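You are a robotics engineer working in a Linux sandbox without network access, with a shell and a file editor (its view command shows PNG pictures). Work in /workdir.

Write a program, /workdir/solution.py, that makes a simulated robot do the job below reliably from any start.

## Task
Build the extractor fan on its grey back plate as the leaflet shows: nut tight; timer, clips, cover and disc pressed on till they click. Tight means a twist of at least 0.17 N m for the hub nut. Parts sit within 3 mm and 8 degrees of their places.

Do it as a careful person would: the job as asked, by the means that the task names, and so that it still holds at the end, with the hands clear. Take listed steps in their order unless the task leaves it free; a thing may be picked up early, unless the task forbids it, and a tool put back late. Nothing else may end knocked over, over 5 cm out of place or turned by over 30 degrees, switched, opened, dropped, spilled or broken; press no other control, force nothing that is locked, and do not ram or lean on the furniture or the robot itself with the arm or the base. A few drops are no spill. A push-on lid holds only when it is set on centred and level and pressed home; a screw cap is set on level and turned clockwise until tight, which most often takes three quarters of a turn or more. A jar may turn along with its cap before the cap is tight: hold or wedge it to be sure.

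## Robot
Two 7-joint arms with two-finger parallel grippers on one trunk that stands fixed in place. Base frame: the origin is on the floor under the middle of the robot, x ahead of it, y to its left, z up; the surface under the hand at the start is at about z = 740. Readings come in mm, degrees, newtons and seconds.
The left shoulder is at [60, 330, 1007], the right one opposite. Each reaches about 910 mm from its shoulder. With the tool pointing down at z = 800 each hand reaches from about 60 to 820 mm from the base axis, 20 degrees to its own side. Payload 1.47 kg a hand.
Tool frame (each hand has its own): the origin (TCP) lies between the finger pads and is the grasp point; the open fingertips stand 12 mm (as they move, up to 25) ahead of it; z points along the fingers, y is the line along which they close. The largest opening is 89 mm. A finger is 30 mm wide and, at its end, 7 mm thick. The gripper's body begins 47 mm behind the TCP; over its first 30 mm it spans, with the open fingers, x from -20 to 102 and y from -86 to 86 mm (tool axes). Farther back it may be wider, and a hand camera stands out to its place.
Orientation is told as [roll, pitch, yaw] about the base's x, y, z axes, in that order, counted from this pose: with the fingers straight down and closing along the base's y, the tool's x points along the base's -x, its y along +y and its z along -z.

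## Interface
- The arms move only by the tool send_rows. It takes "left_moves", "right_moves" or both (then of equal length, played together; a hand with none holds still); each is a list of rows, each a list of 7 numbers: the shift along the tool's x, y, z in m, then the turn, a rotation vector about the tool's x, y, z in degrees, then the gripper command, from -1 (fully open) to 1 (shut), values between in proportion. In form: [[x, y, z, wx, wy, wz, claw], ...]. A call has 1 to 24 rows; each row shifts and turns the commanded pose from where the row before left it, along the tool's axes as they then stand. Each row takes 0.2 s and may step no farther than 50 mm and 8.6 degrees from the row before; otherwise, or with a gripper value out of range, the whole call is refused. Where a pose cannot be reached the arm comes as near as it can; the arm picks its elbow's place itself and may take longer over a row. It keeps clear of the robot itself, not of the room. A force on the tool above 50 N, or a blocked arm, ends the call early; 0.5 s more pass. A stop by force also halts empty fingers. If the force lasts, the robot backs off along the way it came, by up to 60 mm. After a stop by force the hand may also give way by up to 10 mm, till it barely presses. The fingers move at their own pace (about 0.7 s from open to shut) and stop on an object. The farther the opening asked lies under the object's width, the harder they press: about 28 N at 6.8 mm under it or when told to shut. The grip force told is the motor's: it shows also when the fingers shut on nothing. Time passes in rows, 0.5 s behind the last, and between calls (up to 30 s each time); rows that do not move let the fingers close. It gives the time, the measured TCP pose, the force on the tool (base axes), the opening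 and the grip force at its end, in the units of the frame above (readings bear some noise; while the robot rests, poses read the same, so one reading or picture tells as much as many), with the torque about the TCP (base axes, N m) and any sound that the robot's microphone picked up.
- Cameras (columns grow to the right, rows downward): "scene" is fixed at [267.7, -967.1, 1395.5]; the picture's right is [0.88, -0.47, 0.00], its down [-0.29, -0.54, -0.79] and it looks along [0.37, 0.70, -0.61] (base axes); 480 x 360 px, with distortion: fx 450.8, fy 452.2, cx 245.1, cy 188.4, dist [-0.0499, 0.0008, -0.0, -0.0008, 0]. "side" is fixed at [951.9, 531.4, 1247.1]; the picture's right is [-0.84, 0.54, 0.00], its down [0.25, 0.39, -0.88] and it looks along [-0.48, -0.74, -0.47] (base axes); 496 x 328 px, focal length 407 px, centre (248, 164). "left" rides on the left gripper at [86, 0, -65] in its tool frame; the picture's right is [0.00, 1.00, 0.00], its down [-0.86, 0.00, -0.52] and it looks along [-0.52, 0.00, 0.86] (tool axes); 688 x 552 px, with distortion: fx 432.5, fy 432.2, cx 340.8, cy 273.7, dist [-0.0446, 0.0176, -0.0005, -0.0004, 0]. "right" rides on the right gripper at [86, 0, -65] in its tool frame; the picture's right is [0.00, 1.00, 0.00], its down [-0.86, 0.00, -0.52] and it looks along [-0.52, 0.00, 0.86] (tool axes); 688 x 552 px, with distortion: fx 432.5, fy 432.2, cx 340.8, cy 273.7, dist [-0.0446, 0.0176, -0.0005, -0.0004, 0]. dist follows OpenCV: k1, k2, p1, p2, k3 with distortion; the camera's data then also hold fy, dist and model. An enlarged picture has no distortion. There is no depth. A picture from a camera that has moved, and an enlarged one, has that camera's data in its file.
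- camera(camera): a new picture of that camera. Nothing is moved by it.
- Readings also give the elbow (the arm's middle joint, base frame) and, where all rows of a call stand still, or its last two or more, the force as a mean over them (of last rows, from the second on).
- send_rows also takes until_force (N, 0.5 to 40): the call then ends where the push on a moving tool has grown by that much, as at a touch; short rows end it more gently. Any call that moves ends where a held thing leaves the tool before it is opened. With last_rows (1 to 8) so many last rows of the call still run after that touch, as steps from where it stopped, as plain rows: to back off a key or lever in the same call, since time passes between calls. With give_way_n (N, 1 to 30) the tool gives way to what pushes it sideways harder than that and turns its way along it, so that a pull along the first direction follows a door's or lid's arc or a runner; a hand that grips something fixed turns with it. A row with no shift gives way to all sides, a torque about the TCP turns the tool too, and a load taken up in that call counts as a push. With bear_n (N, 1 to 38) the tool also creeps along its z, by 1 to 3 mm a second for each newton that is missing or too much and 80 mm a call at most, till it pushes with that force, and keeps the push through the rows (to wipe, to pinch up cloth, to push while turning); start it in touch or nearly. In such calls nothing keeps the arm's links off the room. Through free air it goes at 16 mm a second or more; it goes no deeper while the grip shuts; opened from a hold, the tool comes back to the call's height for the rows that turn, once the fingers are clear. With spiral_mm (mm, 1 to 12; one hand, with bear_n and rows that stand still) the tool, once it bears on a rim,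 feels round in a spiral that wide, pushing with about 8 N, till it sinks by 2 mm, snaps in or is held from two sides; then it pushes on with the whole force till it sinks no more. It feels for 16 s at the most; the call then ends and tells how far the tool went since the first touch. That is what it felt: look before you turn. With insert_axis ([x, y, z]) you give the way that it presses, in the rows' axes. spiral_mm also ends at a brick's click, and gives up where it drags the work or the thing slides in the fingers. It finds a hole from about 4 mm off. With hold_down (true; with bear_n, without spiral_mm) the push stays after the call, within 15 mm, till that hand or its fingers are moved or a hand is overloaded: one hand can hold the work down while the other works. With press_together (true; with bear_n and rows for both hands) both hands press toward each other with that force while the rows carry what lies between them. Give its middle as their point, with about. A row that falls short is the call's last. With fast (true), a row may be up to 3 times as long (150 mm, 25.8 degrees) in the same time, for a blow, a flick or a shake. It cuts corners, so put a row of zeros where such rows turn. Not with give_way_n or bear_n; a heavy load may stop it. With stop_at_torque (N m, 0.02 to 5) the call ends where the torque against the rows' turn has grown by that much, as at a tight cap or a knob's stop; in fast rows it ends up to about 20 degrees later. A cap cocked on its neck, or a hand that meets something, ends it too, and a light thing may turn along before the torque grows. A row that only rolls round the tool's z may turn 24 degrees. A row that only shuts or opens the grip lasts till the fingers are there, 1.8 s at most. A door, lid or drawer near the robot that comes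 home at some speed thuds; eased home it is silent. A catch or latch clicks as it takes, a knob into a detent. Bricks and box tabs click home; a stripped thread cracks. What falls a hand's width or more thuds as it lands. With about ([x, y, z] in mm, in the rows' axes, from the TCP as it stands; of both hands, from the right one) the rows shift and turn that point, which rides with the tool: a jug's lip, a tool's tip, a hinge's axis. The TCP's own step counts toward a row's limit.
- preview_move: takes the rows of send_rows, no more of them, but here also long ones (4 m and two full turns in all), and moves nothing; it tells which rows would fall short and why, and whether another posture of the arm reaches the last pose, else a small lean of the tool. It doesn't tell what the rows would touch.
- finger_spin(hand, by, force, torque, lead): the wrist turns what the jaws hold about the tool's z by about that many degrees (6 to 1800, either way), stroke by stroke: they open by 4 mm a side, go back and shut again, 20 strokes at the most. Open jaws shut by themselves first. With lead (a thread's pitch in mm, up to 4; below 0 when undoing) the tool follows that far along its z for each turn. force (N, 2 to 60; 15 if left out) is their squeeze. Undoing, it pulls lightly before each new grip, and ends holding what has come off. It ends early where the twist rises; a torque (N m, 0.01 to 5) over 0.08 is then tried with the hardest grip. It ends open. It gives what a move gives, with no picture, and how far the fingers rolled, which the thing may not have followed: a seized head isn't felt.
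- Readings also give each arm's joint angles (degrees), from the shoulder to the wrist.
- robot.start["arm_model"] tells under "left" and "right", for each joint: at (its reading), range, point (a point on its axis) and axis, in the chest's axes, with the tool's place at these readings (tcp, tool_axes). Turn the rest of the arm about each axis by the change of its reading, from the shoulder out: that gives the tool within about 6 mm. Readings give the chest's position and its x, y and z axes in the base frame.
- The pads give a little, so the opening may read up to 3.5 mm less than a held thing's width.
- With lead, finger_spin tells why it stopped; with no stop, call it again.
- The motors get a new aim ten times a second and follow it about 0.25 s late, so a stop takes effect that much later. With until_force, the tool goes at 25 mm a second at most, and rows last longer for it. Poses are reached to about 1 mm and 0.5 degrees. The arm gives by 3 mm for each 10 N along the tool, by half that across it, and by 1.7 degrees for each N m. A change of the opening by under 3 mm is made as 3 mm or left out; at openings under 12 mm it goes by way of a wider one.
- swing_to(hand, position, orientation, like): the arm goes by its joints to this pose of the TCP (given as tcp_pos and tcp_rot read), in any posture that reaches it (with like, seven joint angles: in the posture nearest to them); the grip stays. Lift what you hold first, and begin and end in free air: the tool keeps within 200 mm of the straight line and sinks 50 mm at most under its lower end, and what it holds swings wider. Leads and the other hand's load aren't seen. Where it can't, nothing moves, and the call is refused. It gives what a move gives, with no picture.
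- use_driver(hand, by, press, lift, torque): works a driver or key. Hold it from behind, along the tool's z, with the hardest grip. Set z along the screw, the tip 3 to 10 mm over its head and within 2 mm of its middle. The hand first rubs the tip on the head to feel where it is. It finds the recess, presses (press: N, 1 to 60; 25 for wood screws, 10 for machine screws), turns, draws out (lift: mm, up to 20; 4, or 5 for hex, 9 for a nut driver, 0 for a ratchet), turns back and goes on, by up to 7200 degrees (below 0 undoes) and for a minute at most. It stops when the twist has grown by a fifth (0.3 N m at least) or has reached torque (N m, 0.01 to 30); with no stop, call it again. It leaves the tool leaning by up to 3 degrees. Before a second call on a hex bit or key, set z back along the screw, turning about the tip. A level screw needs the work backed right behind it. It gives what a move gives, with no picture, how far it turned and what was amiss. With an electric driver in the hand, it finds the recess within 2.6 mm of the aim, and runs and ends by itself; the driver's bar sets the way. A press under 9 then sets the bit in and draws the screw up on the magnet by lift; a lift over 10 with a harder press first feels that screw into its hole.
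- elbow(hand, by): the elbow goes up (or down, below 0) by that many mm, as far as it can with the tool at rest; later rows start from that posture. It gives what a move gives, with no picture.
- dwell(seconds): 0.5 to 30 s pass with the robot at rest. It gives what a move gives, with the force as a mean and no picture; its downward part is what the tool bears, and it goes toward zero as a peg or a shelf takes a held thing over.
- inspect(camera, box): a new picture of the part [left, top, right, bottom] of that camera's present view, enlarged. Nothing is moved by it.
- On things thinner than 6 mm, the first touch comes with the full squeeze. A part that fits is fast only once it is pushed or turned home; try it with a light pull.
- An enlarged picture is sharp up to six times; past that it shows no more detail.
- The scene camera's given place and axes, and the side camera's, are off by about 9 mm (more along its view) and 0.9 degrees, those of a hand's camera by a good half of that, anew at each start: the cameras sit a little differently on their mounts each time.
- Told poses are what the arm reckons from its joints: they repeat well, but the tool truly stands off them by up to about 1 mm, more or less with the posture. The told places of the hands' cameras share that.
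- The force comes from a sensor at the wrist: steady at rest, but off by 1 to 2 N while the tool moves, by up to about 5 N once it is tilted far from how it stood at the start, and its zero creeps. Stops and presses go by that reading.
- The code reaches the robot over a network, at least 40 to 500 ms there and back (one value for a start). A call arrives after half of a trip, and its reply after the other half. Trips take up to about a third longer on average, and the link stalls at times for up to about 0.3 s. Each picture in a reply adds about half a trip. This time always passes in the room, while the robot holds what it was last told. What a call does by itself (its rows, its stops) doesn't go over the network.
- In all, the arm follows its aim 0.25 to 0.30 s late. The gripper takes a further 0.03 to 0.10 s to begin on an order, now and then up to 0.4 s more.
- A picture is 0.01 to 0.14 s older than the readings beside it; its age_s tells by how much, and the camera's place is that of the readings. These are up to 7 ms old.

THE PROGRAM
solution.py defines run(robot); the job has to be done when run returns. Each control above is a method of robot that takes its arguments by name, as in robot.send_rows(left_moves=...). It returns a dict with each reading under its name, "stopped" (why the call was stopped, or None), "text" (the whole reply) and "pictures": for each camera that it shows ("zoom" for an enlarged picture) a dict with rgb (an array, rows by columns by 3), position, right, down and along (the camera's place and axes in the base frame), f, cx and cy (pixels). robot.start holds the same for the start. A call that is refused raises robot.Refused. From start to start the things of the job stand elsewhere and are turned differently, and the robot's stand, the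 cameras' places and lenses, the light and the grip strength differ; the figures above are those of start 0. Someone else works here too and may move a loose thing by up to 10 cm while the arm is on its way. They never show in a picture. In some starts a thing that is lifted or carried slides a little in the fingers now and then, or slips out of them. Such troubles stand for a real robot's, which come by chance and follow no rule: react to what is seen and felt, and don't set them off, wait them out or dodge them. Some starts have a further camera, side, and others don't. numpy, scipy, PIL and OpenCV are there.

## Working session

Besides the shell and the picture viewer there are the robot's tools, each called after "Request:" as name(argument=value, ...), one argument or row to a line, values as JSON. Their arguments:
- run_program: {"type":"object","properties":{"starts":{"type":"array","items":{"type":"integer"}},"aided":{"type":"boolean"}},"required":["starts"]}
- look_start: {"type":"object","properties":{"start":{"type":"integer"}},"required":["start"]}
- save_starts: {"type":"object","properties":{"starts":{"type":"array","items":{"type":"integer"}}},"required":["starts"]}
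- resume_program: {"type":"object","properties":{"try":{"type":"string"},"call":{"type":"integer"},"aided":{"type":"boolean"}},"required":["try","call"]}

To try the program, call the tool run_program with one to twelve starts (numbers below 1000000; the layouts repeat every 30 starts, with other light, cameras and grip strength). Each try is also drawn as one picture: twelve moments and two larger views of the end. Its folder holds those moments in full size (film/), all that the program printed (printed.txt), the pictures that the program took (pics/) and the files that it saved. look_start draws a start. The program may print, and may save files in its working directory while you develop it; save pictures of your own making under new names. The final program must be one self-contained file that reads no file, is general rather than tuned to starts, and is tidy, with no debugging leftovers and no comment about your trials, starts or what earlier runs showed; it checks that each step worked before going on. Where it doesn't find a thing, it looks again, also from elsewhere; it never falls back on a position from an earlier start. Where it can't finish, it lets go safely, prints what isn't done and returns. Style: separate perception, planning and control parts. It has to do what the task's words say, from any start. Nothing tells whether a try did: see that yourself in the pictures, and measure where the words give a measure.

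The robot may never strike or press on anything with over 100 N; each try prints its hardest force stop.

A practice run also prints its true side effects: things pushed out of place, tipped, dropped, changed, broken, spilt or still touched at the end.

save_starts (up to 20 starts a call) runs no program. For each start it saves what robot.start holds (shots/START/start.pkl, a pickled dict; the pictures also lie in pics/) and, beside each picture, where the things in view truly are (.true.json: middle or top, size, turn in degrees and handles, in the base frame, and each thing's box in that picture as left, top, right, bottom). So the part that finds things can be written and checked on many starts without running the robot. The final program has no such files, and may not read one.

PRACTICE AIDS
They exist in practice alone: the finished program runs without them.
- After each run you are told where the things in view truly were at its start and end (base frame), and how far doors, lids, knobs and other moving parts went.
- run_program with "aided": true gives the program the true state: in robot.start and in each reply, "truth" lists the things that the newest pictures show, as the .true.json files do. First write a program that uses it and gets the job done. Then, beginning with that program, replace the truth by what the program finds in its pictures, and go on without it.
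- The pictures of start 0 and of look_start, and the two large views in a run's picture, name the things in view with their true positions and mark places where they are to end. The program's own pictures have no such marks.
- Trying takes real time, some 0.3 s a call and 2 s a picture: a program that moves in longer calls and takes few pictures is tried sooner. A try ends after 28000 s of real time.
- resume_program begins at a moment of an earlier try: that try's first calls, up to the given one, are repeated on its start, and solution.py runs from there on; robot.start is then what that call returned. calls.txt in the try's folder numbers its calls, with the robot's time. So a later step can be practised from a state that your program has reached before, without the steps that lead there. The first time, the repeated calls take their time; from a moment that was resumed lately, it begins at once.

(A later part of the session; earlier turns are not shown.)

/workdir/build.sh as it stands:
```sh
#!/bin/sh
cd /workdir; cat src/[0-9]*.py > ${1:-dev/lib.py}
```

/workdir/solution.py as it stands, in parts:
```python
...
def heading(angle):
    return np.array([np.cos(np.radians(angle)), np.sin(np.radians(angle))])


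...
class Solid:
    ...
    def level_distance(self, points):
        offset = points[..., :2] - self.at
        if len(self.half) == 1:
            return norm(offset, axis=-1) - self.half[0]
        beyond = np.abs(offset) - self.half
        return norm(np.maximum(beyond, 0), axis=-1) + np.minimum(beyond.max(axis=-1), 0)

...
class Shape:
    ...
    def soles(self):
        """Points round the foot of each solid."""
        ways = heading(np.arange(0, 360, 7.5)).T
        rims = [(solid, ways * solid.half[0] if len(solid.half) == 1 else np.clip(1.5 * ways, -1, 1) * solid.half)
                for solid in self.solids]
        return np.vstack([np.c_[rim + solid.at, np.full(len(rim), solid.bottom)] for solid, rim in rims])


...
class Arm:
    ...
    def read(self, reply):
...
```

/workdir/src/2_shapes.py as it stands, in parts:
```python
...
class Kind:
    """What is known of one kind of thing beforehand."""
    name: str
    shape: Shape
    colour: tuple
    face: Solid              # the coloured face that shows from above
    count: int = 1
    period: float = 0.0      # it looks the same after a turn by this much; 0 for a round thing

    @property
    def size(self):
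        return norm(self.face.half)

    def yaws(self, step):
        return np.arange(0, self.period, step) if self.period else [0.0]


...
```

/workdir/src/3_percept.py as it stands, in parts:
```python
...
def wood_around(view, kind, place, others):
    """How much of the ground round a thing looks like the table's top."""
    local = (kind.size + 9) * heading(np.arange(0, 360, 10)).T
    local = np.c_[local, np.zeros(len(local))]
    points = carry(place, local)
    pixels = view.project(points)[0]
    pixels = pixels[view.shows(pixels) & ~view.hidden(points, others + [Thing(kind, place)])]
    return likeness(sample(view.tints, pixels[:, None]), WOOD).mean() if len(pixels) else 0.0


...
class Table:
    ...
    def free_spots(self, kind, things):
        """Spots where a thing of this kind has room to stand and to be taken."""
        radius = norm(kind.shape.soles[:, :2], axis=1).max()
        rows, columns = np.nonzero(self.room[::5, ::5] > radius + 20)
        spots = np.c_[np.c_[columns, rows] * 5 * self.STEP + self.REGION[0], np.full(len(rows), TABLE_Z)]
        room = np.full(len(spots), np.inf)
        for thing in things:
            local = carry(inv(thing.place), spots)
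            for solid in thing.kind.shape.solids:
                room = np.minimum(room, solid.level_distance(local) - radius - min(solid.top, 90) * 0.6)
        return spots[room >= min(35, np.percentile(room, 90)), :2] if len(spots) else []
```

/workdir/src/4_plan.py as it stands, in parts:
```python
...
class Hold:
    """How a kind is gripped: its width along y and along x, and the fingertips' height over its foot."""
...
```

```bash
cd /workdir; cat src/4_plan.py src/5_control.py
```

```text
# ======================================================================================
# Planning
# ======================================================================================

SHOULDERS = {'left': np.array([60.0, 330, 1007]), 'right': np.array([60.0, -330, 1007])}
WRIST_REACH = 636        # from the shoulder, with a little to spare
MOST_ROLL = 150          # of the last joint, from the middle of its range
YAW_STEP = 15
LOOK_HEIGHT = 55         # of the hand over a grasp, to look at the thing
SPARE_GAP = 12           # the fingers open this much wider than a thing to take it
RELEASE_GAP = 8          # and this much wider to let it go


@dataclass(eq=False)
class Hold:
    """How a kind is gripped: its width along y and along x, and the fingertips' height over its foot."""
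    widths: tuple
    tips: float
    opening: float = 0.0    # that is asked of the fingers; a rubber part is only nipped


HOLDS = {CAPACITOR: Hold((22,), 19), TIMER: Hold((44, 32), 11.5), SHUTTER: Hold((46,), 11), MOUNT: Hold((16,), 2.5, 13.5),
         MOTOR: Hold((48,), 9), CLIP: Hold((15,), 2.5), IMPELLER: Hold((30,), 17.5), NUT: Hold((24.4,), 2.5),
         COVER: Hold((44,), 89), DISC: Hold((56,), 3.5)}


@dataclass(eq=False)
class Step:
    """One part's place: on which base, where on it, from what height it is guided, and how it is fixed."""
    kind: Kind
    base: Kind
    seat: np.ndarray
    entry: float
    fixing: str = 'set'


STEPS = ([Step(CAPACITOR, PLATE, upright(*CUP, 4), 14),
          Step(TIMER, PLATE, upright(*FRAME, 4), 8, 'click'),
          Step(SHUTTER, PLATE, upright(*SEAT, 4), 7)]
         + [Step(MOUNT, PLATE, upright(*pin, 4), 26) for pin in PINS]
         + [Step(MOTOR, PLATE, upright(0, 0, 15), 15)]
         + [Step(CLIP, PLATE, upright(*pin, 18), 12, 'click') for pin in PINS]
         + [Step(IMPELLER, MOTOR, upright(0, 0, 28), 38),
            Step(NUT, MOTOR, upright(0, 0, 55), 11, 'screw'),
            Step(COVER, PLATE, upright(0, 0, 4), 9, 'click'),
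            Step(DISC, COVER, upright(0, 0, 88), 14, 'click')])


@dataclass
class Grasp:
    """A hand on a thing, and how the thing is to be turned on its seat."""
    side: str
    grip: np.ndarray       # the tool in the thing's frame
    width: float
    turn: float = 0.0
    cost: float = 0.0


def azimuth(side, position):
    return np.degrees(np.arctan2(*(position[:2] - SHOULDERS[side][:2])[::-1]))


def roll_of(side, tool):
    """About where the last joint stands; 0 with the camera on the far side of the hand."""
    return wrap(azimuth(side, tool[:3, 3]) - yaw_of(tool))


def stretch(side, tool):
    """How far the wrist is from the shoulder."""
    flange = tool[:3, 3] - 247 * tool[:3, 2] - SHOULDERS[side]
    outward = flange - (flange @ tool[:3, 2]) * tool[:3, 2]
    return norm(flange - 76 * outward / norm(outward))


def reaches(side, tool):
    return (abs(roll_of(side, tool)) <= MOST_ROLL and tool[0, 3] > 150
            and all(110 < stretch(side, raised(tool, height)) < WRIST_REACH for height in (0, LOOK_HEIGHT + 20)))


def crowding(tool, gap, things):
    """How closely a hand here is beset by the things; infinite if it would touch one."""
    points = carry(tool, hand_points(round(gap)))
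    near = [thing for thing in things if apart(thing.place, tool) < 170 + 1.5 * thing.kind.size]
    room = np.array([99.0] + [c for t in near for c in t.kind.shape.clearances(carry(inv(t.place), points))])
    return np.inf if room.min() < 0.5 else (4 * np.maximum(1 - room / 9, 0) ** 3 + np.exp(-room / 25) / 20).sum()


def grip_pose(kind, width, yaw, offset=0.0, tilt=0.0):
    """The tool in a thing's frame, with its x axis at this yaw and the thing this far along the pads."""
    lowest = HOLDS[kind].tips + 13 * np.sin(np.radians(tilt))
    return (upright(0, 0, 0, yaw) @ pose((-offset, 0, lowest)) @ pose(turn=(0, -tilt, 0))
            @ pose(turn=(180, 0, 0)) @ pose((0, 0, -tip_ahead(width))))


def grip_options(kind):
    """The yaws at which a kind can be gripped, with its width there."""
    widths = HOLDS[kind].widths
    if len(widths) == 1:
        return [(yaw, widths[0]) for yaw in range(0, 360, YAW_STEP)]
    return [(yaw, widths[yaw // 90 % 2]) for yaw in range(0, 360, 90)]


def plan_grasp(side, thing, seat, things, tilt=0):
    """The best way for a hand to take a thing and to set it on a seat; None if there is none."""
    kind, others = thing.kind, [other for other in things if other is not thing]

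    def cost_at(place, grip, gap):
        tool = place @ grip
        if not reaches(side, tool) or tilt and abs(roll_of(side, tool)) > 50:
            return np.inf
        return crowding(tool, gap, others) + (roll_of(side, tool) / 150) ** 2 / 2

    best = None
    for offset in (-9 * np.sin(np.radians(tilt)) * 2,) if tilt else (0, -5, 5):
        options = [(yaw, width, grip_pose(kind, width, yaw, offset, tilt)) for yaw, width in grip_options(kind)]
        taking = [cost_at(thing.place, grip, width + SPARE_GAP) for _, width, grip in options]
        setting = [cost_at(seat, grip, width + RELEASE_GAP) for _, width, grip in options]
        for (i, (yaw, width, grip)), (j, (seat_yaw, _, _)) in itertools.product(enumerate(options), repeat=2):
            cost = taking[i] + setting[j] + (0 if tilt else abs(offset) / 10)
            if (seat_yaw - yaw) % (kind.period or YAW_STEP) == 0 and cost < (best.cost if best else np.inf):
                best = Grasp(side, grip, width, seat_yaw - yaw, cost)
    return best


def plan_fetch(thing, builder, things, table):
    """A grasp, by either hand, and a free spot on the table from where the builder can take the thing."""
    others = [other for other in things if other is not thing]
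    spots = [upright(*spot, TABLE_Z, yaw_of(thing.place)) for spot in table.free_spots(thing.kind, others)]
    spots = [spot for spot in spots if 300 < norm(spot[:2, 3] - SHOULDERS[builder][:2]) < 600]
    spots.sort(key=lambda spot: apart(spot, thing.place))
    for tilt, side in itertools.product((0, 12, 22, 32, 42), sorted(SHOULDERS, key=lambda s: s != builder)):
        if (side, tilt) == (builder, 0):
            continue
        for spot in [s for s in spots if 300 < norm(s[:2, 3] - SHOULDERS[side][:2]) < 660][:3]:
            grasp = plan_grasp(side, thing, spot, things, tilt)
            if grasp:
                return grasp, spot
    return None, None


def straight(start, end, step, turn_step=6.0):
    """Poses along the straight way from one pose to another."""
    turn = turn_of(inv(start) @ end)
    count = int(max(norm(end[:3, 3] - start[:3, 3]) / step, norm(turn) / turn_step)) + 1
    return [pose((end[:3, 3] - start[:3, 3]) * k / count) @ start @ pose(turn=turn * k / count)
            for k in range(1, count + 1)]


def plan_route(side, start, end, points, things):
    """Poses that take a hand (points: its outside and its load) over the things, no higher than need be."""
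    rolls = roll_of(side, start), roll_of(side, end)
    tilts = [upright(0, 0, 0, -yaw_of(tool))[:3, :3] @ tool[:3, :3] for tool in (start, end)]
    bend = Rotation.from_matrix(tilts[0].T @ tilts[1]).as_rotvec(degrees=True)

    def between(share):
        position = start[:3, 3] + share * (end[:3, 3] - start[:3, 3])
        tool = upright(*position, azimuth(side, position) - rolls[0] - share * (rolls[1] - rolls[0]))
        tool[:3, :3] = tool[:3, :3] @ tilts[0]
        return tool @ pose(turn=share * bend)

    swing = abs(rolls[1] - rolls[0]) + abs(azimuth(side, end[:3, 3]) - azimuth(side, start[:3, 3])) + norm(bend)
    shares = np.linspace(0, 1, int(max(norm(end[:3, 3] - start[:3, 3]) / 32, swing / 7)) + 2)
    tools = [between(share) for share in shares]
    level = -np.inf
    for tool in tools + [between(share) for share in (shares[1:] + shares[:-1]) / 2]:
        outside = carry(tool, points)
        rise = max([TABLE_Z + 20 - outside[:, 2].min()]
                   + [t.kind.shape.rise_needed(carry(inv(t.place), outside), 16) for t in things
                      if apart(t.place, tool) < 190 + 1.5 * t.kind.size])
        if rise > 0:
            level = max(level, tool[2, 3] + rise)
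    lifts = [max(0.0, level - tool[2, 3]) for tool in (start, end)]
    corners = [start] + [raised(tool, np.interp(share, (0, 1), lifts)) for tool, share in zip(tools, shares)] + [end]
    route = straight(corners[0], corners[1], 30) + corners[1:2] * int(lifts[0] > 1)
    for first, second in zip(corners[1:-2], corners[2:-1]):
        route += straight(first, second, 45, 8.4)
    return route + corners[-2:-1] * int(lifts[1] > 1) + straight(corners[-2], end, 25)


# ======================================================================================
# Control
# ======================================================================================


class Trouble(Exception):
    """A step didn't go as planned."""


class Arm:
    """One arm: its moves, its grip and its camera."""

    def __init__(self, robot, side):
        self.robot, self.side, self.mount = robot, side, NOMINAL_MOUNT
        self.claw = -1.0
        self.load = None       # the thing in the fingers
        self.grip = None       # its pose in the tool frame
        self.aim = np.eye(4)   # the commanded pose, as far as it can be told
        self.read(robot.start)

    def read(self, reply):
        self.reply = reply
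        self.tool = tool_pose(reply[f'{self.side}_tcp_pos'], reply[f'{self.side}_tcp_rot'])
        self.gap, self.force = reply[f'{self.side}_finger_gap'], np.array(reply[f'{self.side}_force'])
        lag = inv(self.aim) @ self.tool
        share = 0.3 if norm(lag[:3, 3]) < 1.5 and norm(turn_of(lag)) < 1 and not reply['stopped'] else 1.0
        self.aim = self.aim @ pose(share * lag[:3, 3], share * turn_of(lag))
        if self.load:
            self.load.place = self.tool @ self.grip
        trace(self, reply)  # DEV
        return reply['stopped']

    def follow(self, poses, **options):
        """Goes through the poses, a row for each. Gives the reason if it is stopped on the way."""
        for first in range(0, len(poses), 24):
            some = poses[first:first + 24]
            steps = [inv(a) @ b for a, b in zip([poses[first - 1] if first else self.aim] + some, some)]
            rows = [[*(step[:3, 3] / 1000).tolist(), *turn_of(step).tolist(), self.claw] for step in steps]
            self.aim = some[-1]
            stopped = self.read(self.robot.send_rows(**{f'{self.side}_moves': rows}, **options))
            if stopped:
                return stopped
        return None

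    def go(self, target, step=20, **options):
        return self.follow(straight(self.aim, target, step), **options)

    def stay(self, rows, **options):
        return self.follow([self.aim] * rows, **options)

    def settle(self, target, tolerance, point=(0, 0, 20)):
        """Goes to a pose nearby, till a point that rides with the tool is where it should be."""
        for _ in range(5):
            self.follow(straight(self.aim, target, 15) + [target])
            if norm((carry(self.tool, point) - carry(target, point))[:2]) < tolerance:
                return

    def set_gap(self, gap):
        self.claw = float(np.clip((44.6 - gap) / 44.3, -1, 1))

    def move_fingers(self, gap):
        self.set_gap(gap)
        self.stay(3)

    def swing(self, position, pitch, yaw):
        """Goes to a pose by the joints, into the posture with the elbow up."""
        sign = 1 if self.side == 'right' else -1
        bearing = azimuth(self.side, np.array(position))
        like = [sign * bearing, -10, 0, 125, 0, 55, sign * wrap(bearing + 180 - yaw)]
        self.read(self.robot.swing_to(hand=self.side, position=list(position), orientation=[0, pitch, yaw],
                                      like=[float(angle) for angle in like]))

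    def look(self):
        self.read(self.robot.dwell(seconds=0.5))
        picture = self.robot.camera(camera=self.side)['pictures'][self.side]
        return View(picture, self.tool, self.gap, self.mount)

    def enlarge(self, box):
        picture = self.robot.inspect(camera=self.side, box=[int(edge) for edge in box])['pictures']['zoom']
        return View(picture, self.tool, self.gap, self.mount)

    def close_up(self, view, points):
        """An enlarged picture of the part of a view that holds these points."""
        pixels = np.clip(view.project(points)[0], 0, view.size)
        half = np.minimum(max(np.ptp(pixels, axis=0) / 2 / view.size) + 0.04, 0.5) * np.array(view.size)
        middle = np.clip((pixels.min(axis=0) + pixels.max(axis=0)) / 2, half, view.size - half)
        return self.enlarge([*(middle - half), *(middle + half)])

    def calibrate(self):
        """Finds how the camera sits on the hand. The fingers have to be open, before a light ground."""
        self.mount = NOMINAL_MOUNT
        whole = self.look()
        mount, support = find_mount(whole, [self.enlarge((0, 330, 276, 552)), self.enlarge((412, 330, 688, 552))])
        self.mount = mount
        log('calibrate', self.side, support, six(inv(NOMINAL_MOUNT) @ mount))  # DEV
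        return support > 0.85
```

```bash
cd /workdir; cat src/6_job.py src/9_dev.py
```

```text
# ======================================================================================
# The job
# ======================================================================================

SURVEY_SPOTS = {'left': ((580, 0), (290, 0), (290, 300), (580, 300)),
                'right': ((580, -230), (290, -230), (290, -540), (580, -540))}
REST_SPOTS = {'left': (300, 400, 1060), 'right': (300, -440, 1060)}


class Job:
    def __init__(self, robot):
        self.robot = robot
        self.arms = {side: Arm(robot, side) for side in SHOULDERS}
        self.things, self.fitted = [], {}
        self.table = self.builder = None

    def thing(self, kind):
        return next(thing for thing in self.things if thing.kind is kind)

    def others(self, *things):
        return [other for other in self.things if other not in things]

    # ---- moving about ----

    def travel(self, arm, target):
        for other in self.arms.values():
            if other is not arm:
                self.rest(other)
        self.go_over(arm, target)

    def go_over(self, arm, target):
        points = hand_points(round(max(arm.gap, 44.6 - 44.3 * arm.claw)))
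        if arm.load:
            points = np.vstack([points, carry(arm.grip, arm.load.kind.shape.soles)])
        stopped = arm.follow(plan_route(arm.side, arm.tool, target, points, self.others(arm.load)))
        if stopped or norm(arm.tool[:3, 3] - target[:3, 3]) > 12:
            raise Trouble(f'the {arm.side} hand did not get there: {stopped}')

    def rest(self, arm):
        target = tool_pose(REST_SPOTS[arm.side], (0, 0, 180))
        if norm(arm.tool[:3, 3] - target[:3, 3]) > 30:
            self.go_over(arm, target)

    # ---- looking ----

    def survey(self):
        views = []
        self.arms['right'].swing(REST_SPOTS['right'], 0, 180)
        for side, arm in self.arms.items():
            arm.swing((*SURVEY_SPOTS[side][0], 1085), 31, 180)
            calibrated = False
            for spot in SURVEY_SPOTS[side]:
                self.travel(arm, tool_pose((*spot, 1085), (0, 31, 180)))
                calibrated = calibrated or arm.calibrate()
                views.append(arm.look())
            self.rest(arm)
        self.table = Table(views)
        self.things = find_things(views, {kind: kind.count for kind in KINDS}, Table.REGION, [])
        for t in self.things: log('found', t.kind.name, six(t.place), t.score)  # DEV
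        self.builder = min(SHOULDERS, key=lambda side: norm(self.thing(PLATE).place[:3, 3] - SHOULDERS[side]))

    def relocate(self, thing, views):
        """Updates a thing's place from new views. Gives how far it has moved."""
        others = self.others(thing)
        seen = refit(thing, views, others, 7)
        log('refit', thing.kind.name, six(inv(thing.place) @ seen.place), seen.score)  # DEV
        keep('refit', views, [seen], others)  # DEV
        if seen.score < 0.4:
            region = thing.place[:2, 3] + [[-130], [130]]
            found = find_things(views[:1], {thing.kind: 1}, region, others)
            if not found:
                raise Trouble(f'the {thing.kind.name} is not where it was')
            seen = refit(found[0], views[:1], others, 1)
            log('moved', thing.kind.name, six(seen.place), seen.score)  # DEV
        moved = apart(thing.place, seen.place) + abs(yaw_of(inv(thing.place) @ seen.place))
        thing.place = seen.place
        return moved

    # ---- handling ----

    def pick(self, thing, grasp):
        arm = self.arms[grasp.side]
        arm.set_gap(grasp.width + SPARE_GAP)
        self.travel(arm, raised(thing.place @ grasp.grip, LOOK_HEIGHT))
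        view = arm.look()
        views = [view, arm.close_up(view, carry(thing.place, thing.kind.shape.points))]
        if self.relocate(thing, views) > 8:
            raise Trouble(f'the {thing.kind.name} has been moved')
        target = thing.place @ grasp.grip
        arm.settle(raised(target, thing.kind.face.top - HOLDS[thing.kind].tips + 18), 1.0)
        arm.go(target, 5, until_force=8)
        log('at grasp', six(inv(target) @ arm.tool))  # DEV
        if norm(arm.tool[:3, 3] - target[:3, 3]) > 2.5:
            arm.go(raised(target, LOOK_HEIGHT))
            raise Trouble(f'the fingers met something on the way to the {thing.kind.name}')
        arm.move_fingers(HOLDS[thing.kind].opening)
        if abs(arm.gap - grasp.width + 1.5) > 3.5:
            arm.move_fingers(grasp.width + SPARE_GAP)
            arm.go(raised(target, LOOK_HEIGHT))
            raise Trouble(f'the fingers missed the {thing.kind.name}')
        arm.load, arm.grip = thing, inv(arm.tool) @ thing.place
        arm.grip[1, 3] = 0
        arm.go(raised(arm.tool, 25), 10)

    def release(self, arm, width):
        thing, arm.load = arm.load, None
        arm.move_fingers(width + RELEASE_GAP)
        arm.go(raised(arm.tool, LOOK_HEIGHT), 15)
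        return thing

    def put_down(self, arm, place, width):
        self.travel(arm, raised(place, 20) @ inv(arm.grip))
        arm.go(raised(place, -2) @ inv(arm.grip), 4, until_force=4)
        thing = self.release(arm, width)
        thing.place = upright(*thing.place[:2, 3], TABLE_Z, yaw_of(thing.place))

    def fit(self, step, thing, grasp):
        arm, base = self.arms[grasp.side], self.thing(step.base)
        offset = step.seat @ upright(0, 0, 0, grasp.turn)
        self.travel(arm, raised(base.place @ offset, step.entry + 17) @ inv(arm.grip))
        view = arm.look()
        soles = carry(thing.place, thing.kind.shape.soles)
        views = [view, arm.close_up(view, np.vstack([soles, soles + (0, 0, thing.kind.face.top), soles - (0, 0, 25)]))]
        held = refit_held(thing, views, (0, 0, HOLDS[thing.kind].tips + 4))
        log('held', thing.kind.name, six(inv(arm.tool) @ held.place @ inv(arm.grip)), held.score)  # DEV
        keep('held', views, [held], [])  # DEV
        arm.grip, thing.place = inv(arm.tool) @ held.place, held.place
        if step.kind is not COVER:
            self.relocate(base, views)
        seat = base.place @ offset
        arm.settle(raised(seat, step.entry + 3) @ inv(arm.grip), 0.55, arm.grip[:3, 3])
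        log('over seat', six(inv(seat) @ thing.place))  # DEV
        arm.go(raised(seat, -3) @ inv(arm.grip), 3, until_force=6)
        log('down', six(inv(seat) @ thing.place))  # DEV
        if step.fixing == 'click':
            for force in (20, 38):
                arm.stay(4, bear_n=force)
                log('pressed', six(inv(seat) @ thing.place))  # DEV
                if 'heard' in arm.reply['text']:
                    break
        if step.fixing == 'screw':
            arm.read(self.robot.finger_spin(hand=arm.side, by=720, force=15, torque=0.2, lead=1.5))
            log(arm.reply['text'])  # DEV
            keep('nut', [arm.look()], [], [])  # DEV
            arm.read(self.robot.finger_spin(hand=arm.side, by=1800, force=15, torque=0.2, lead=1.5))
            log(arm.reply['text'])  # DEV
        self.release(arm, grasp.width)
        thing.place = seat
        self.fitted[step] = thing
        keep('done', [arm.look()], [thing], self.others(thing))  # DEV

    def do(self, step):
        plate = self.thing(PLATE)
        loose = [t for t in self.things if t.kind is step.kind and t not in self.fitted.values()]
        thing = min(loose, key=lambda t: apart(t.place, plate.place))
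        seat = self.thing(step.base).place @ step.seat
        grasp = plan_grasp(self.builder, thing, seat, self.things)
        if not grasp:
            fetch, spot = plan_fetch(thing, self.builder, self.things, self.table)
            if not fetch:
                raise Trouble(f'no hand can take the {thing.kind.name}')
            log('fetch', fetch.side, six(thing.place @ fetch.grip), lean_of(fetch.grip), six(spot))  # DEV
            self.pick(thing, fetch)
            self.put_down(self.arms[fetch.side], spot @ upright(0, 0, 0, fetch.turn), fetch.width)
            grasp = plan_grasp(self.builder, thing, seat, self.things)
        log('grasp', thing.kind.name, grasp.cost, six(inv(grasp.grip)), grasp.turn)  # DEV
        self.pick(thing, grasp)
        self.fit(step, thing, grasp)


def run(robot):
    job = Job(robot)
    job.survey()
    for step in STEPS:
        for attempt in range(3):
            try:
                log('=====', step.kind.name)  # DEV
                job.do(step)
                break
            except Trouble as trouble:
                log('TROUBLE', trouble)  # DEV
        else:
            return


# DEV-BEGIN
import pickle, re
np.set_printoptions(suppress=True, precision=2, linewidth=200)
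_n = [0]
def six(T): return np.r_[T[:3, 3], turn_of(T)]
def log(*a):
    with open('log.txt', 'a') as f: print(*[round(float(x), 2) if isinstance(x, (float, np.floating)) else x for x in a], file=f)
def trace(arm, r):
    s = arm.side
    extra = [l for l in r['text'].split('\n') if l and not re.match(r'(time|left_|right_|chest|(left|right) joints allow)', l)]
    log('   .', r['time'], s[0], np.array(r[s + '_tcp_pos']), np.array(r[s + '_tcp_rot']), 'F', np.array(r[s + '_force']), 'T', r[s + '_wrist_torque'][2], 'g', r[s + '_finger_gap'], r[s + '_grip_force'], 'j', np.array(r[s + '_joint angles'])[[2, 4, 6]].round(), *extra)
def keep(name, views, things, others):
    _n[0] += 1
    ims = []
    for v in views:
        im = v.rgb[..., ::-1].copy()
        for t in things:
            for u in v.edges(t.kind.shape, t.place, others)[1]: cv2.circle(im, (int(u[0] * 16), int(u[1] * 16)), 18, (0, 255, 0), -1, cv2.LINE_AA, 4)
        ims.append(cv2.copyMakeBorder(im, 0, 600 - im.shape[0], 0, 0, 0)[:560])
    cv2.imwrite(f'k{_n[0]:03d}_{name}_{things[0].kind.name.split()[-1] if things else ""}.jpg', np.hstack(ims))
    pickle.dump(([(cv2.imencode('.jpg', v.rgb, [1, 97, cv2.IMWRITE_JPEG_SAMPLING_FACTOR, cv2.IMWRITE_JPEG_SAMPLING_FACTOR_444])[1], v.focal, v.centre, v.tool, v.gap, v.camera) for v in views], [(t.kind.name, t.place) for t in things], [(t.kind.name, t.place) for t in others]), open(f'k{_n[0]:03d}.pkl', 'wb'))
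    log('keep', _n[0], name)
# DEV-END
```

```bash
cd /workdir; cat dev/d2.py dev/d3.py; cat tr.py mont.py; python3 - <<'E'
import re
s=open('src/3_percept.py').read()
s=s.replace("""    local = (kind.size + 9) * heading(np.arange(0, 360, 10)).T
""","""    local = (kind.radius + 9) * heading(np.arange(0, 360, 10)).T
""")
s=s.replace("""        radius = norm(kind.shape.soles[:, :2], axis=1).max()
        rows, columns = np.nonzero(self.room[::5, ::5] > radius + 20)""","""        rows, columns = np.nonzero(self.room[::5, ::5] > kind.radius + 20)""")
s=s.replace("solid.level_distance(local) - radius - min","solid.level_distance(local) - kind.radius - min")
open('src/3_percept.py','w').write(s)
s=open('src/2_shapes.py').read()
s=s.replace("""    def yaws(self, step):""","""    @property
    def radius(self):
        return norm(self.shape.soles[:, :2], axis=1).max()

    def yaws(self, step):""")
open('src/2_shapes.py','w').write(s)
s=open('src/4_plan.py').read()
s=s.replace("Hold((16,), 2.5, 13.5)","Hold((16,), 2.5, 11)")
open('src/4_plan.py','w').write(s)
E
./build.sh; ./build.sh solution.py
```

```text
from d1 import *
import sys; sys.path.insert(0,'..'); from tr import truth; from mont import mont
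import json
FM=pickle.load(open('fmounts.pkl','rb'))
def surveys():
    for f in FILES:
        o,t=pickle.load(open(f,'rb'))
        yield f[14:25].strip('/'),[View(c,tl(r,h),88.8,FM[f,h]) for n,h,r,c in o if n.startswith('survey')],t,[h for n,h,r,c in o if n.startswith('survey')]
def tplace(x):
    p=upright(x['centre'][0],x['centre'][1],740,x['yaw'])
    return p@pose((-9.5,0,0)) if x['name']=='fan motor' else p
def starts():
    for i in range(30):
        d=pickle.load(open(f'/workdir/shots/{i}/start.pkl','rb')); V=[]
        for h in('left','right'):
            v=View(d['pictures'][h],tl(d,h),88.8,NOMINAL_MOUNT); M,s=find_mount(v,[v]); V.append((d['pictures'][h],tl(d,h),88.8,M))
        yield str(i),V,truth(i),['left','right']
F={'fan back plate':([(0,60,4),(0,-60,4),(-70,60,4),(20,20,4),(-70,-60,4),(80,0,4)]),'motor mount':(5.7,11),'push clip':(3.5,14),'hub nut':(8,12),'capacitor':(5,40),'draught shutter':(21.5,20),'trim disc':(15,18),'fan motor':(15,28),'impeller':(10,27),'timer module':(9,24),'grille cover':(12,102)}
def feat(rgb):
    l=np.log(rgb.astype(np.float32)+4); return np.stack([l[...,1],l[...,0]-l[...,1],l[...,2]-l[...,1]],-1)
if __name__=='__main__':
    S=list(starts()); pickle.dump(S,open('starts.pkl','wb')); S=[(n,[View(*a) for a in V],t,h) for n,V,t,h in S]
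    A={}; W=[]
    for name,V,t,H in list(surveys())+S:
        for v in V:
            g=grid((150,10),(450,10))+[560,-130]; uv,_=v.project(np.c_[g,0*g[:,0]+740]); uv=uv[v.shows(uv)&(uv[:,1]<370)]
            if len(uv)<100: continue
            Fv=feat(cv2.GaussianBlur(v.rgb,(0,0),.7)); c=sample(Fv,uv[:,None])[:,0]; c=c[(c[:,1]>0.12)&(c[:,2]<-0.3)]; w=np.median(c,0); W.append(w)
            A.setdefault('wood',[]).extend(c-w)
            for x in t:
                if x['name'] not in F: continue
                f=F[x['name']]; P=np.array(f) if len(f)>2 else np.c_[f[0]*heading(np.arange(12)*30).T,[f[1]]*12]
                P=carry(tplace(x),P); uv,z=v.project(P)
                if v.shows(uv,10).all() and not v.hidden(P,[]).any() and z.mean()<480: A.setdefault(x['name'],[]).append(np.median(sample(Fv,uv[:,None])[:,0],0)-w)
    print('wood abs',np.percentile(W,[0,10,50,90,100],axis=0).T)
    for k,a in A.items(): print(k,len(a),*np.percentile(a,[1,5,50,95,99],axis=0).T)
    im=np.full((900,1800,3),255,np.uint8); cols=[(200,200,200),(0,0,0),(255,0,0),(0,160,0),(0,0,255),(255,0,255),(0,200,255),(200,200,0),(0,90,160),(130,0,130),(100,100,255),(90,90,90)]
    for j,((k,a),c) in enumerate(zip(A.items(),cols)):
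        for p in np.array(a)[::(1 if k!='wood' else 20)]:
            cv2.circle(im,(int(520+p[1]*350),int(650-p[2]*400)),2,c,-1); cv2.circle(im,(int(1500+p[0]*250),int(650-p[2]*400)),2,c,-1)
        cv2.putText(im,k,(900,20+j*22),0,.7,c,2)
    cv2.imwrite('../pics/m.png',im)
from d2 import *
import lib
NAME={'fan back plate':PLATE,'motor mount':MOUNT,'push clip':CLIP,'hub nut':NUT,'capacitor':CAPACITOR,'draught shutter':SHUTTER,'trim disc':DISC,'fan motor':MOTOR,'impeller':IMPELLER,'timer module':TIMER,'grille cover':COVER}
def overlay(v,things,others=()):
    im=v.rgb[...,::-1].copy()
    for t in things:
        for u in v.edges(t.kind.shape,t.place,[o for o in others if o is not t])[1]: cv2.circle(im,(int(u[0]*16),int(u[1]*16)),14,(0,255,0),-1,cv2.LINE_AA,4)
    return im
if __name__=='__main__':
  ex=lib.examine; log=[]
  def ex2(*a,**k): t=ex(*a,**k); log.append(t); return t
  lib.examine=ex2; ims=[]
  for name,V,t,H in surveys():
    t0=time.time(); log.clear(); found=find_things(V,{k:k.count for k in KINDS},[(170,-760),(930,520)],[])
    s=''
    for th in found:
        c=[x for x in t if NAME.get(x['name']) is th.kind]
        if not c: s+=f' {th.kind.name}{th.place[:2,3].round()}{yaw_of(th.place):.0f}:{th.score:.2f}'; continue
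        x=min(c,key=lambda x:apart(tplace(x),th.place)); e=apart(tplace(x),th.place); a=wrap(yaw_of(th.place)-x['yaw'],th.kind.period) if th.kind.period else 0
        s+=f' {th.kind.name[:4]}:{th.score:.2f}'+(f'!{e:.1f}' if e>2 else '')+(f'!a{a:.0f}' if abs(a)>3 else '')
    bad=sorted([(round(float(c.score),2),c.kind.name) for c in log if c not in found and not any(overlap(c,f) and f.kind is c.kind for f in found)])[-4:]
    print(name,len(found),f'{time.time()-t0:.0f}s',s,bad); ims.append(overlay(V[6],found,found))
  mont(ims[1:4],'../pics/m.png',3,.9)
import json,glob,pickle,numpy as np
def truth(i):
    T=[]
    for f in sorted(glob.glob(f'/workdir/shots/{i}/pics/*.true.json')):
        for t in json.load(open(f))['things']:
            if not any(u['name']==t['name'] and u['centre']==t['centre'] for u in T): T.append(t)
    return T
if __name__=='__main__':
    A={}
    for i in range(30):
        d=pickle.load(open(f'shots/{i}/start.pkl','rb'))
        T=truth(i)
        print(i,len(T),d['left_tcp_pos'],d['right_tcp_pos'],d['right_tcp_rot'],d['chest position'],list(d['pictures']), [ (t['centre'],t['yaw']) for t in T if t['name'] in('fan back plate','grille cover')])
        for t in T: A.setdefault(t['name'],[]).append(t['centre']+t['size']+[t['tilt']]+t['foot_top_z'])
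    for k,v in A.items():
        v=np.array(v); print(k,len(v),v.min(0),v.max(0))
    print(set(k for i in range(30) for t in truth(i) for k in t))
import sys,cv2,numpy as np
def mont(fs,out,cols=3,scale=1.0):
    ims=[cv2.imread(f) if isinstance(f,str) else f for f in fs]
    ims=[cv2.resize(i,None,fx=scale,fy=scale,interpolation=cv2.INTER_AREA if scale<1 else cv2.INTER_CUBIC) for i in ims]
    h=max(i.shape[0] for i in ims); w=max(i.shape[1] for i in ims)
    rows=(len(ims)+cols-1)//cols
    W=np.zeros((rows*h,cols*w,3),np.uint8)
    for k,i in enumerate(ims):
        W[(k//cols)*h:(k//cols)*h+i.shape[0],(k%cols)*w:(k%cols)*w+i.shape[1]]=i
        if isinstance(fs[k],str): cv2.putText(W,fs[k].split('/')[-1][:-4],((k%cols)*w+3,(k//cols)*h+14),0,0.5,(0,255,255),1)
    cv2.imwrite(out,W)
if __name__=='__main__':
    mont(sys.argv[3:],'/workdir/pics/m.png',int(sys.argv[1]),float(sys.argv[2]))
```

```bash
cd /workdir/dev; timeout 560 python3 d3.py
```

```text
011_start0 16 32s  cove:0.80 back:0.56 leaflet[ 866. -277.]-94:0.55 nut:0.79 time:0.70 shut:0.69 impe:0.68 moun:0.67 moun:0.66 clip:0.59 clip:0.57 capa:0.56 clip:0.51 disc:0.51!2.4 moun:0.49 moto:0.45 [(0.36, 'disc'), (0.49, 'leaflet'), (0.53, 'leaflet'), (0.53, 'leaflet')]
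011_start1 16 33s  cove:0.83 leaflet[698. -29.]-96:0.73 back:0.62 time:0.81 moun:0.77 impe:0.77!2.1 nut:0.75 moun:0.75 shut:0.73 moun:0.73 clip:0.69 clip:0.67 clip:0.63 disc:0.60 capa:0.60 moto:0.53 [(0.39, 'motor'), (0.56, 'leaflet'), (0.61, 'leaflet'), (0.63, 'leaflet')]
012_start10 16 33s  leaflet[ 742. -147.]-94:0.68 cove:0.64 back:0.59 moun:0.88 time:0.84 impe:0.80 shut:0.67 disc:0.65 clip:0.65 clip:0.56 moun:0.56 nut:0.52 moun:0.50!2.2 moto:0.50!2.2 capa:0.47 clip:0.39 [(0.29, 'motor'), (0.32, 'leaflet'), (0.48, 'leaflet'), (0.54, 'leaflet')]
012_start12 16 34s  leaflet[ 718. -224.]-92:0.82 cove:0.73 back:0.57 time:0.81 impe:0.76 moun:0.74 moun:0.72 clip:0.70 moun:0.62 nut:0.60 capa:0.59 disc:0.57 clip:0.55 shut:0.50 clip:0.48 moto:0.47 [(0.33, 'disc'), (0.63, 'leaflet'), (0.66, 'leaflet'), (0.72, 'leaflet')]
012_start18 16 33s  cove:0.78 back:0.54 leaflet[ 814. -107.]-94:0.50 time:0.80 impe:0.79!2.6 clip:0.75 moun:0.70 clip:0.69 clip:0.69 capa:0.62 shut:0.61 moun:0.58 nut:0.57 moun:0.57 moto:0.50 disc:0.44 [(0.32, 'disc'), (0.33, 'mount'), (0.45, 'leaflet'), (0.49, 'leaflet')]
012_start27 16 31s  leaflet[ 874. -161.]-84:0.79 cove:0.71!2.5 back:0.53 impe:0.77 time:0.71 shut:0.70 clip:0.67 capa:0.66 moun:0.63 nut:0.62 moun:0.57 moun:0.56!2.2 clip:0.51!2.1 moto:0.44!2.2 disc:0.44!2.5 clip:0.42!2.5 [(0.36, 'shutter'), (0.59, 'leaflet'), (0.69, 'leaflet'), (0.76, 'leaflet')]
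012_start28 16 32s  leaflet[ 723. -303.]-90:0.88 cove:0.67 back:0.54 time:0.83 impe:0.70 moun:0.67!2.4 moun:0.65!2.0 nut:0.60 shut:0.59!2.0 clip:0.59!2.1 clip:0.59!2.2 moun:0.57 clip:0.56 capa:0.52 moto:0.50 disc:0.50!2.5 [(0.32, 'disc'), (0.63, 'leaflet'), (0.7, 'leaflet'), (0.72, 'leaflet')]
012_start3 16 31s  leaflet[ 700. -343.]-89:0.88 cove:0.71 back:0.53 time:0.74 moun:0.70 shut:0.67 nut:0.62 capa:0.60 moun:0.59 disc:0.58 impe:0.57 moun:0.57 clip:0.57 clip:0.55 clip:0.54 moto:0.48 [(0.35, 'shutter'), (0.62, 'leaflet'), (0.7, 'leaflet'), (0.71, 'leaflet')]
012_start6 16 33s  leaflet[ 700. -278.]-91:0.82 cove:0.73 back:0.62 time:0.89 nut:0.78 moun:0.69 moun:0.67 impe:0.67 moun:0.66 clip:0.65 clip:0.64 shut:0.64 clip:0.63 capa:0.61 disc:0.61 moto:0.55 [(0.36, 'disc'), (0.57, 'leaflet'), (0.6, 'leaflet'), (0.63, 'leaflet')]
```

Request:
run_program(
  starts=[1],
)

```text
start 1: the program ran to its end; ended at 576 s after 314 calls; force stops 0; side effects: none; picture: runs/016_start1/film.png
truly, at the start (base frame, mm): fan back plate middle [358.0, -197.0, 755.0], turned 6.0 degrees; motor mount middle [477.0, -59.0, 745.0], turned -155.0 degrees; motor mount middle [239.0, 64.0, 745.0], turned -125.0 degrees; motor mount middle [375.0, -37.0, 745.0], turned -38.0 degrees; fan motor middle [578.0, -166.0, 773.0], turned 80.0 degrees; impeller middle [542.0, 118.0, 753.0], turned -2.0 degrees; draught shutter middle [379.0, 158.0, 750.0], turned 38.0 degrees; capacitor middle [414.0, 82.0, 760.0], turned 177.0 degrees; push clip middle [328.0, -32.0, 747.0], turned -21.0 degrees; push clip middle [455.0, 185.0, 747.0], turned -117.0 degrees; push clip middle [426.0, 5.0, 747.0], turned -177.0 degrees; hub nut middle [271.0, 147.0, 746.0], turned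 -67.0 degrees; timer module middle [289.0, 232.0, 752.0], turned -19.0 degrees; grille cover middle [568.0, -525.0, 791.0], turned 173.0 degrees; trim disc middle [629.0, -296.0, 749.0], turned 0.0 degrees; leaflet middle [793.0, -39.0, 873.0], turned -96.0 degrees
truly, at the end (base frame, mm): fan back plate middle [367.0, -188.0, 755.0], turned 5.0 degrees; motor mount middle [343.0, -155.0, 749.0], turned -166.0 degrees; motor mount middle [350.0, -225.0, 749.0], turned 149.0 degrees; motor mount middle [407.0, -184.0, 749.0], turned -104.0 degrees; fan motor middle [361.0, -180.0, 788.0], turned 124.0 degrees; impeller middle [367.0, -189.0, 796.0], turned -13.0 degrees; draught shutter middle [306.0, -194.0, 754.0], turned 6.0 degrees; capacitor middle [430.0, -132.0, 764.0], turned 145.0 degrees; push clip middle [406.0, -185.0, 766.0], turned -61.0 degrees; push clip middle [350.0, -224.0, 766.0], turned -95.0 degrees; push clip middle [344.0, -155.0, 766.0], turned 83.0 degrees; hub nut middle [367.0, -188.0, 817.0], turned -86.0 degrees; timer module middle [440.0, -227.0, 756.0], turned 5.0 degrees; grille cover middle [367.0, -187.0, 804.0], turned -173.0 degrees; trim disc middle [362.0, -189.0, 858.0], turned 38.0 degrees
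```

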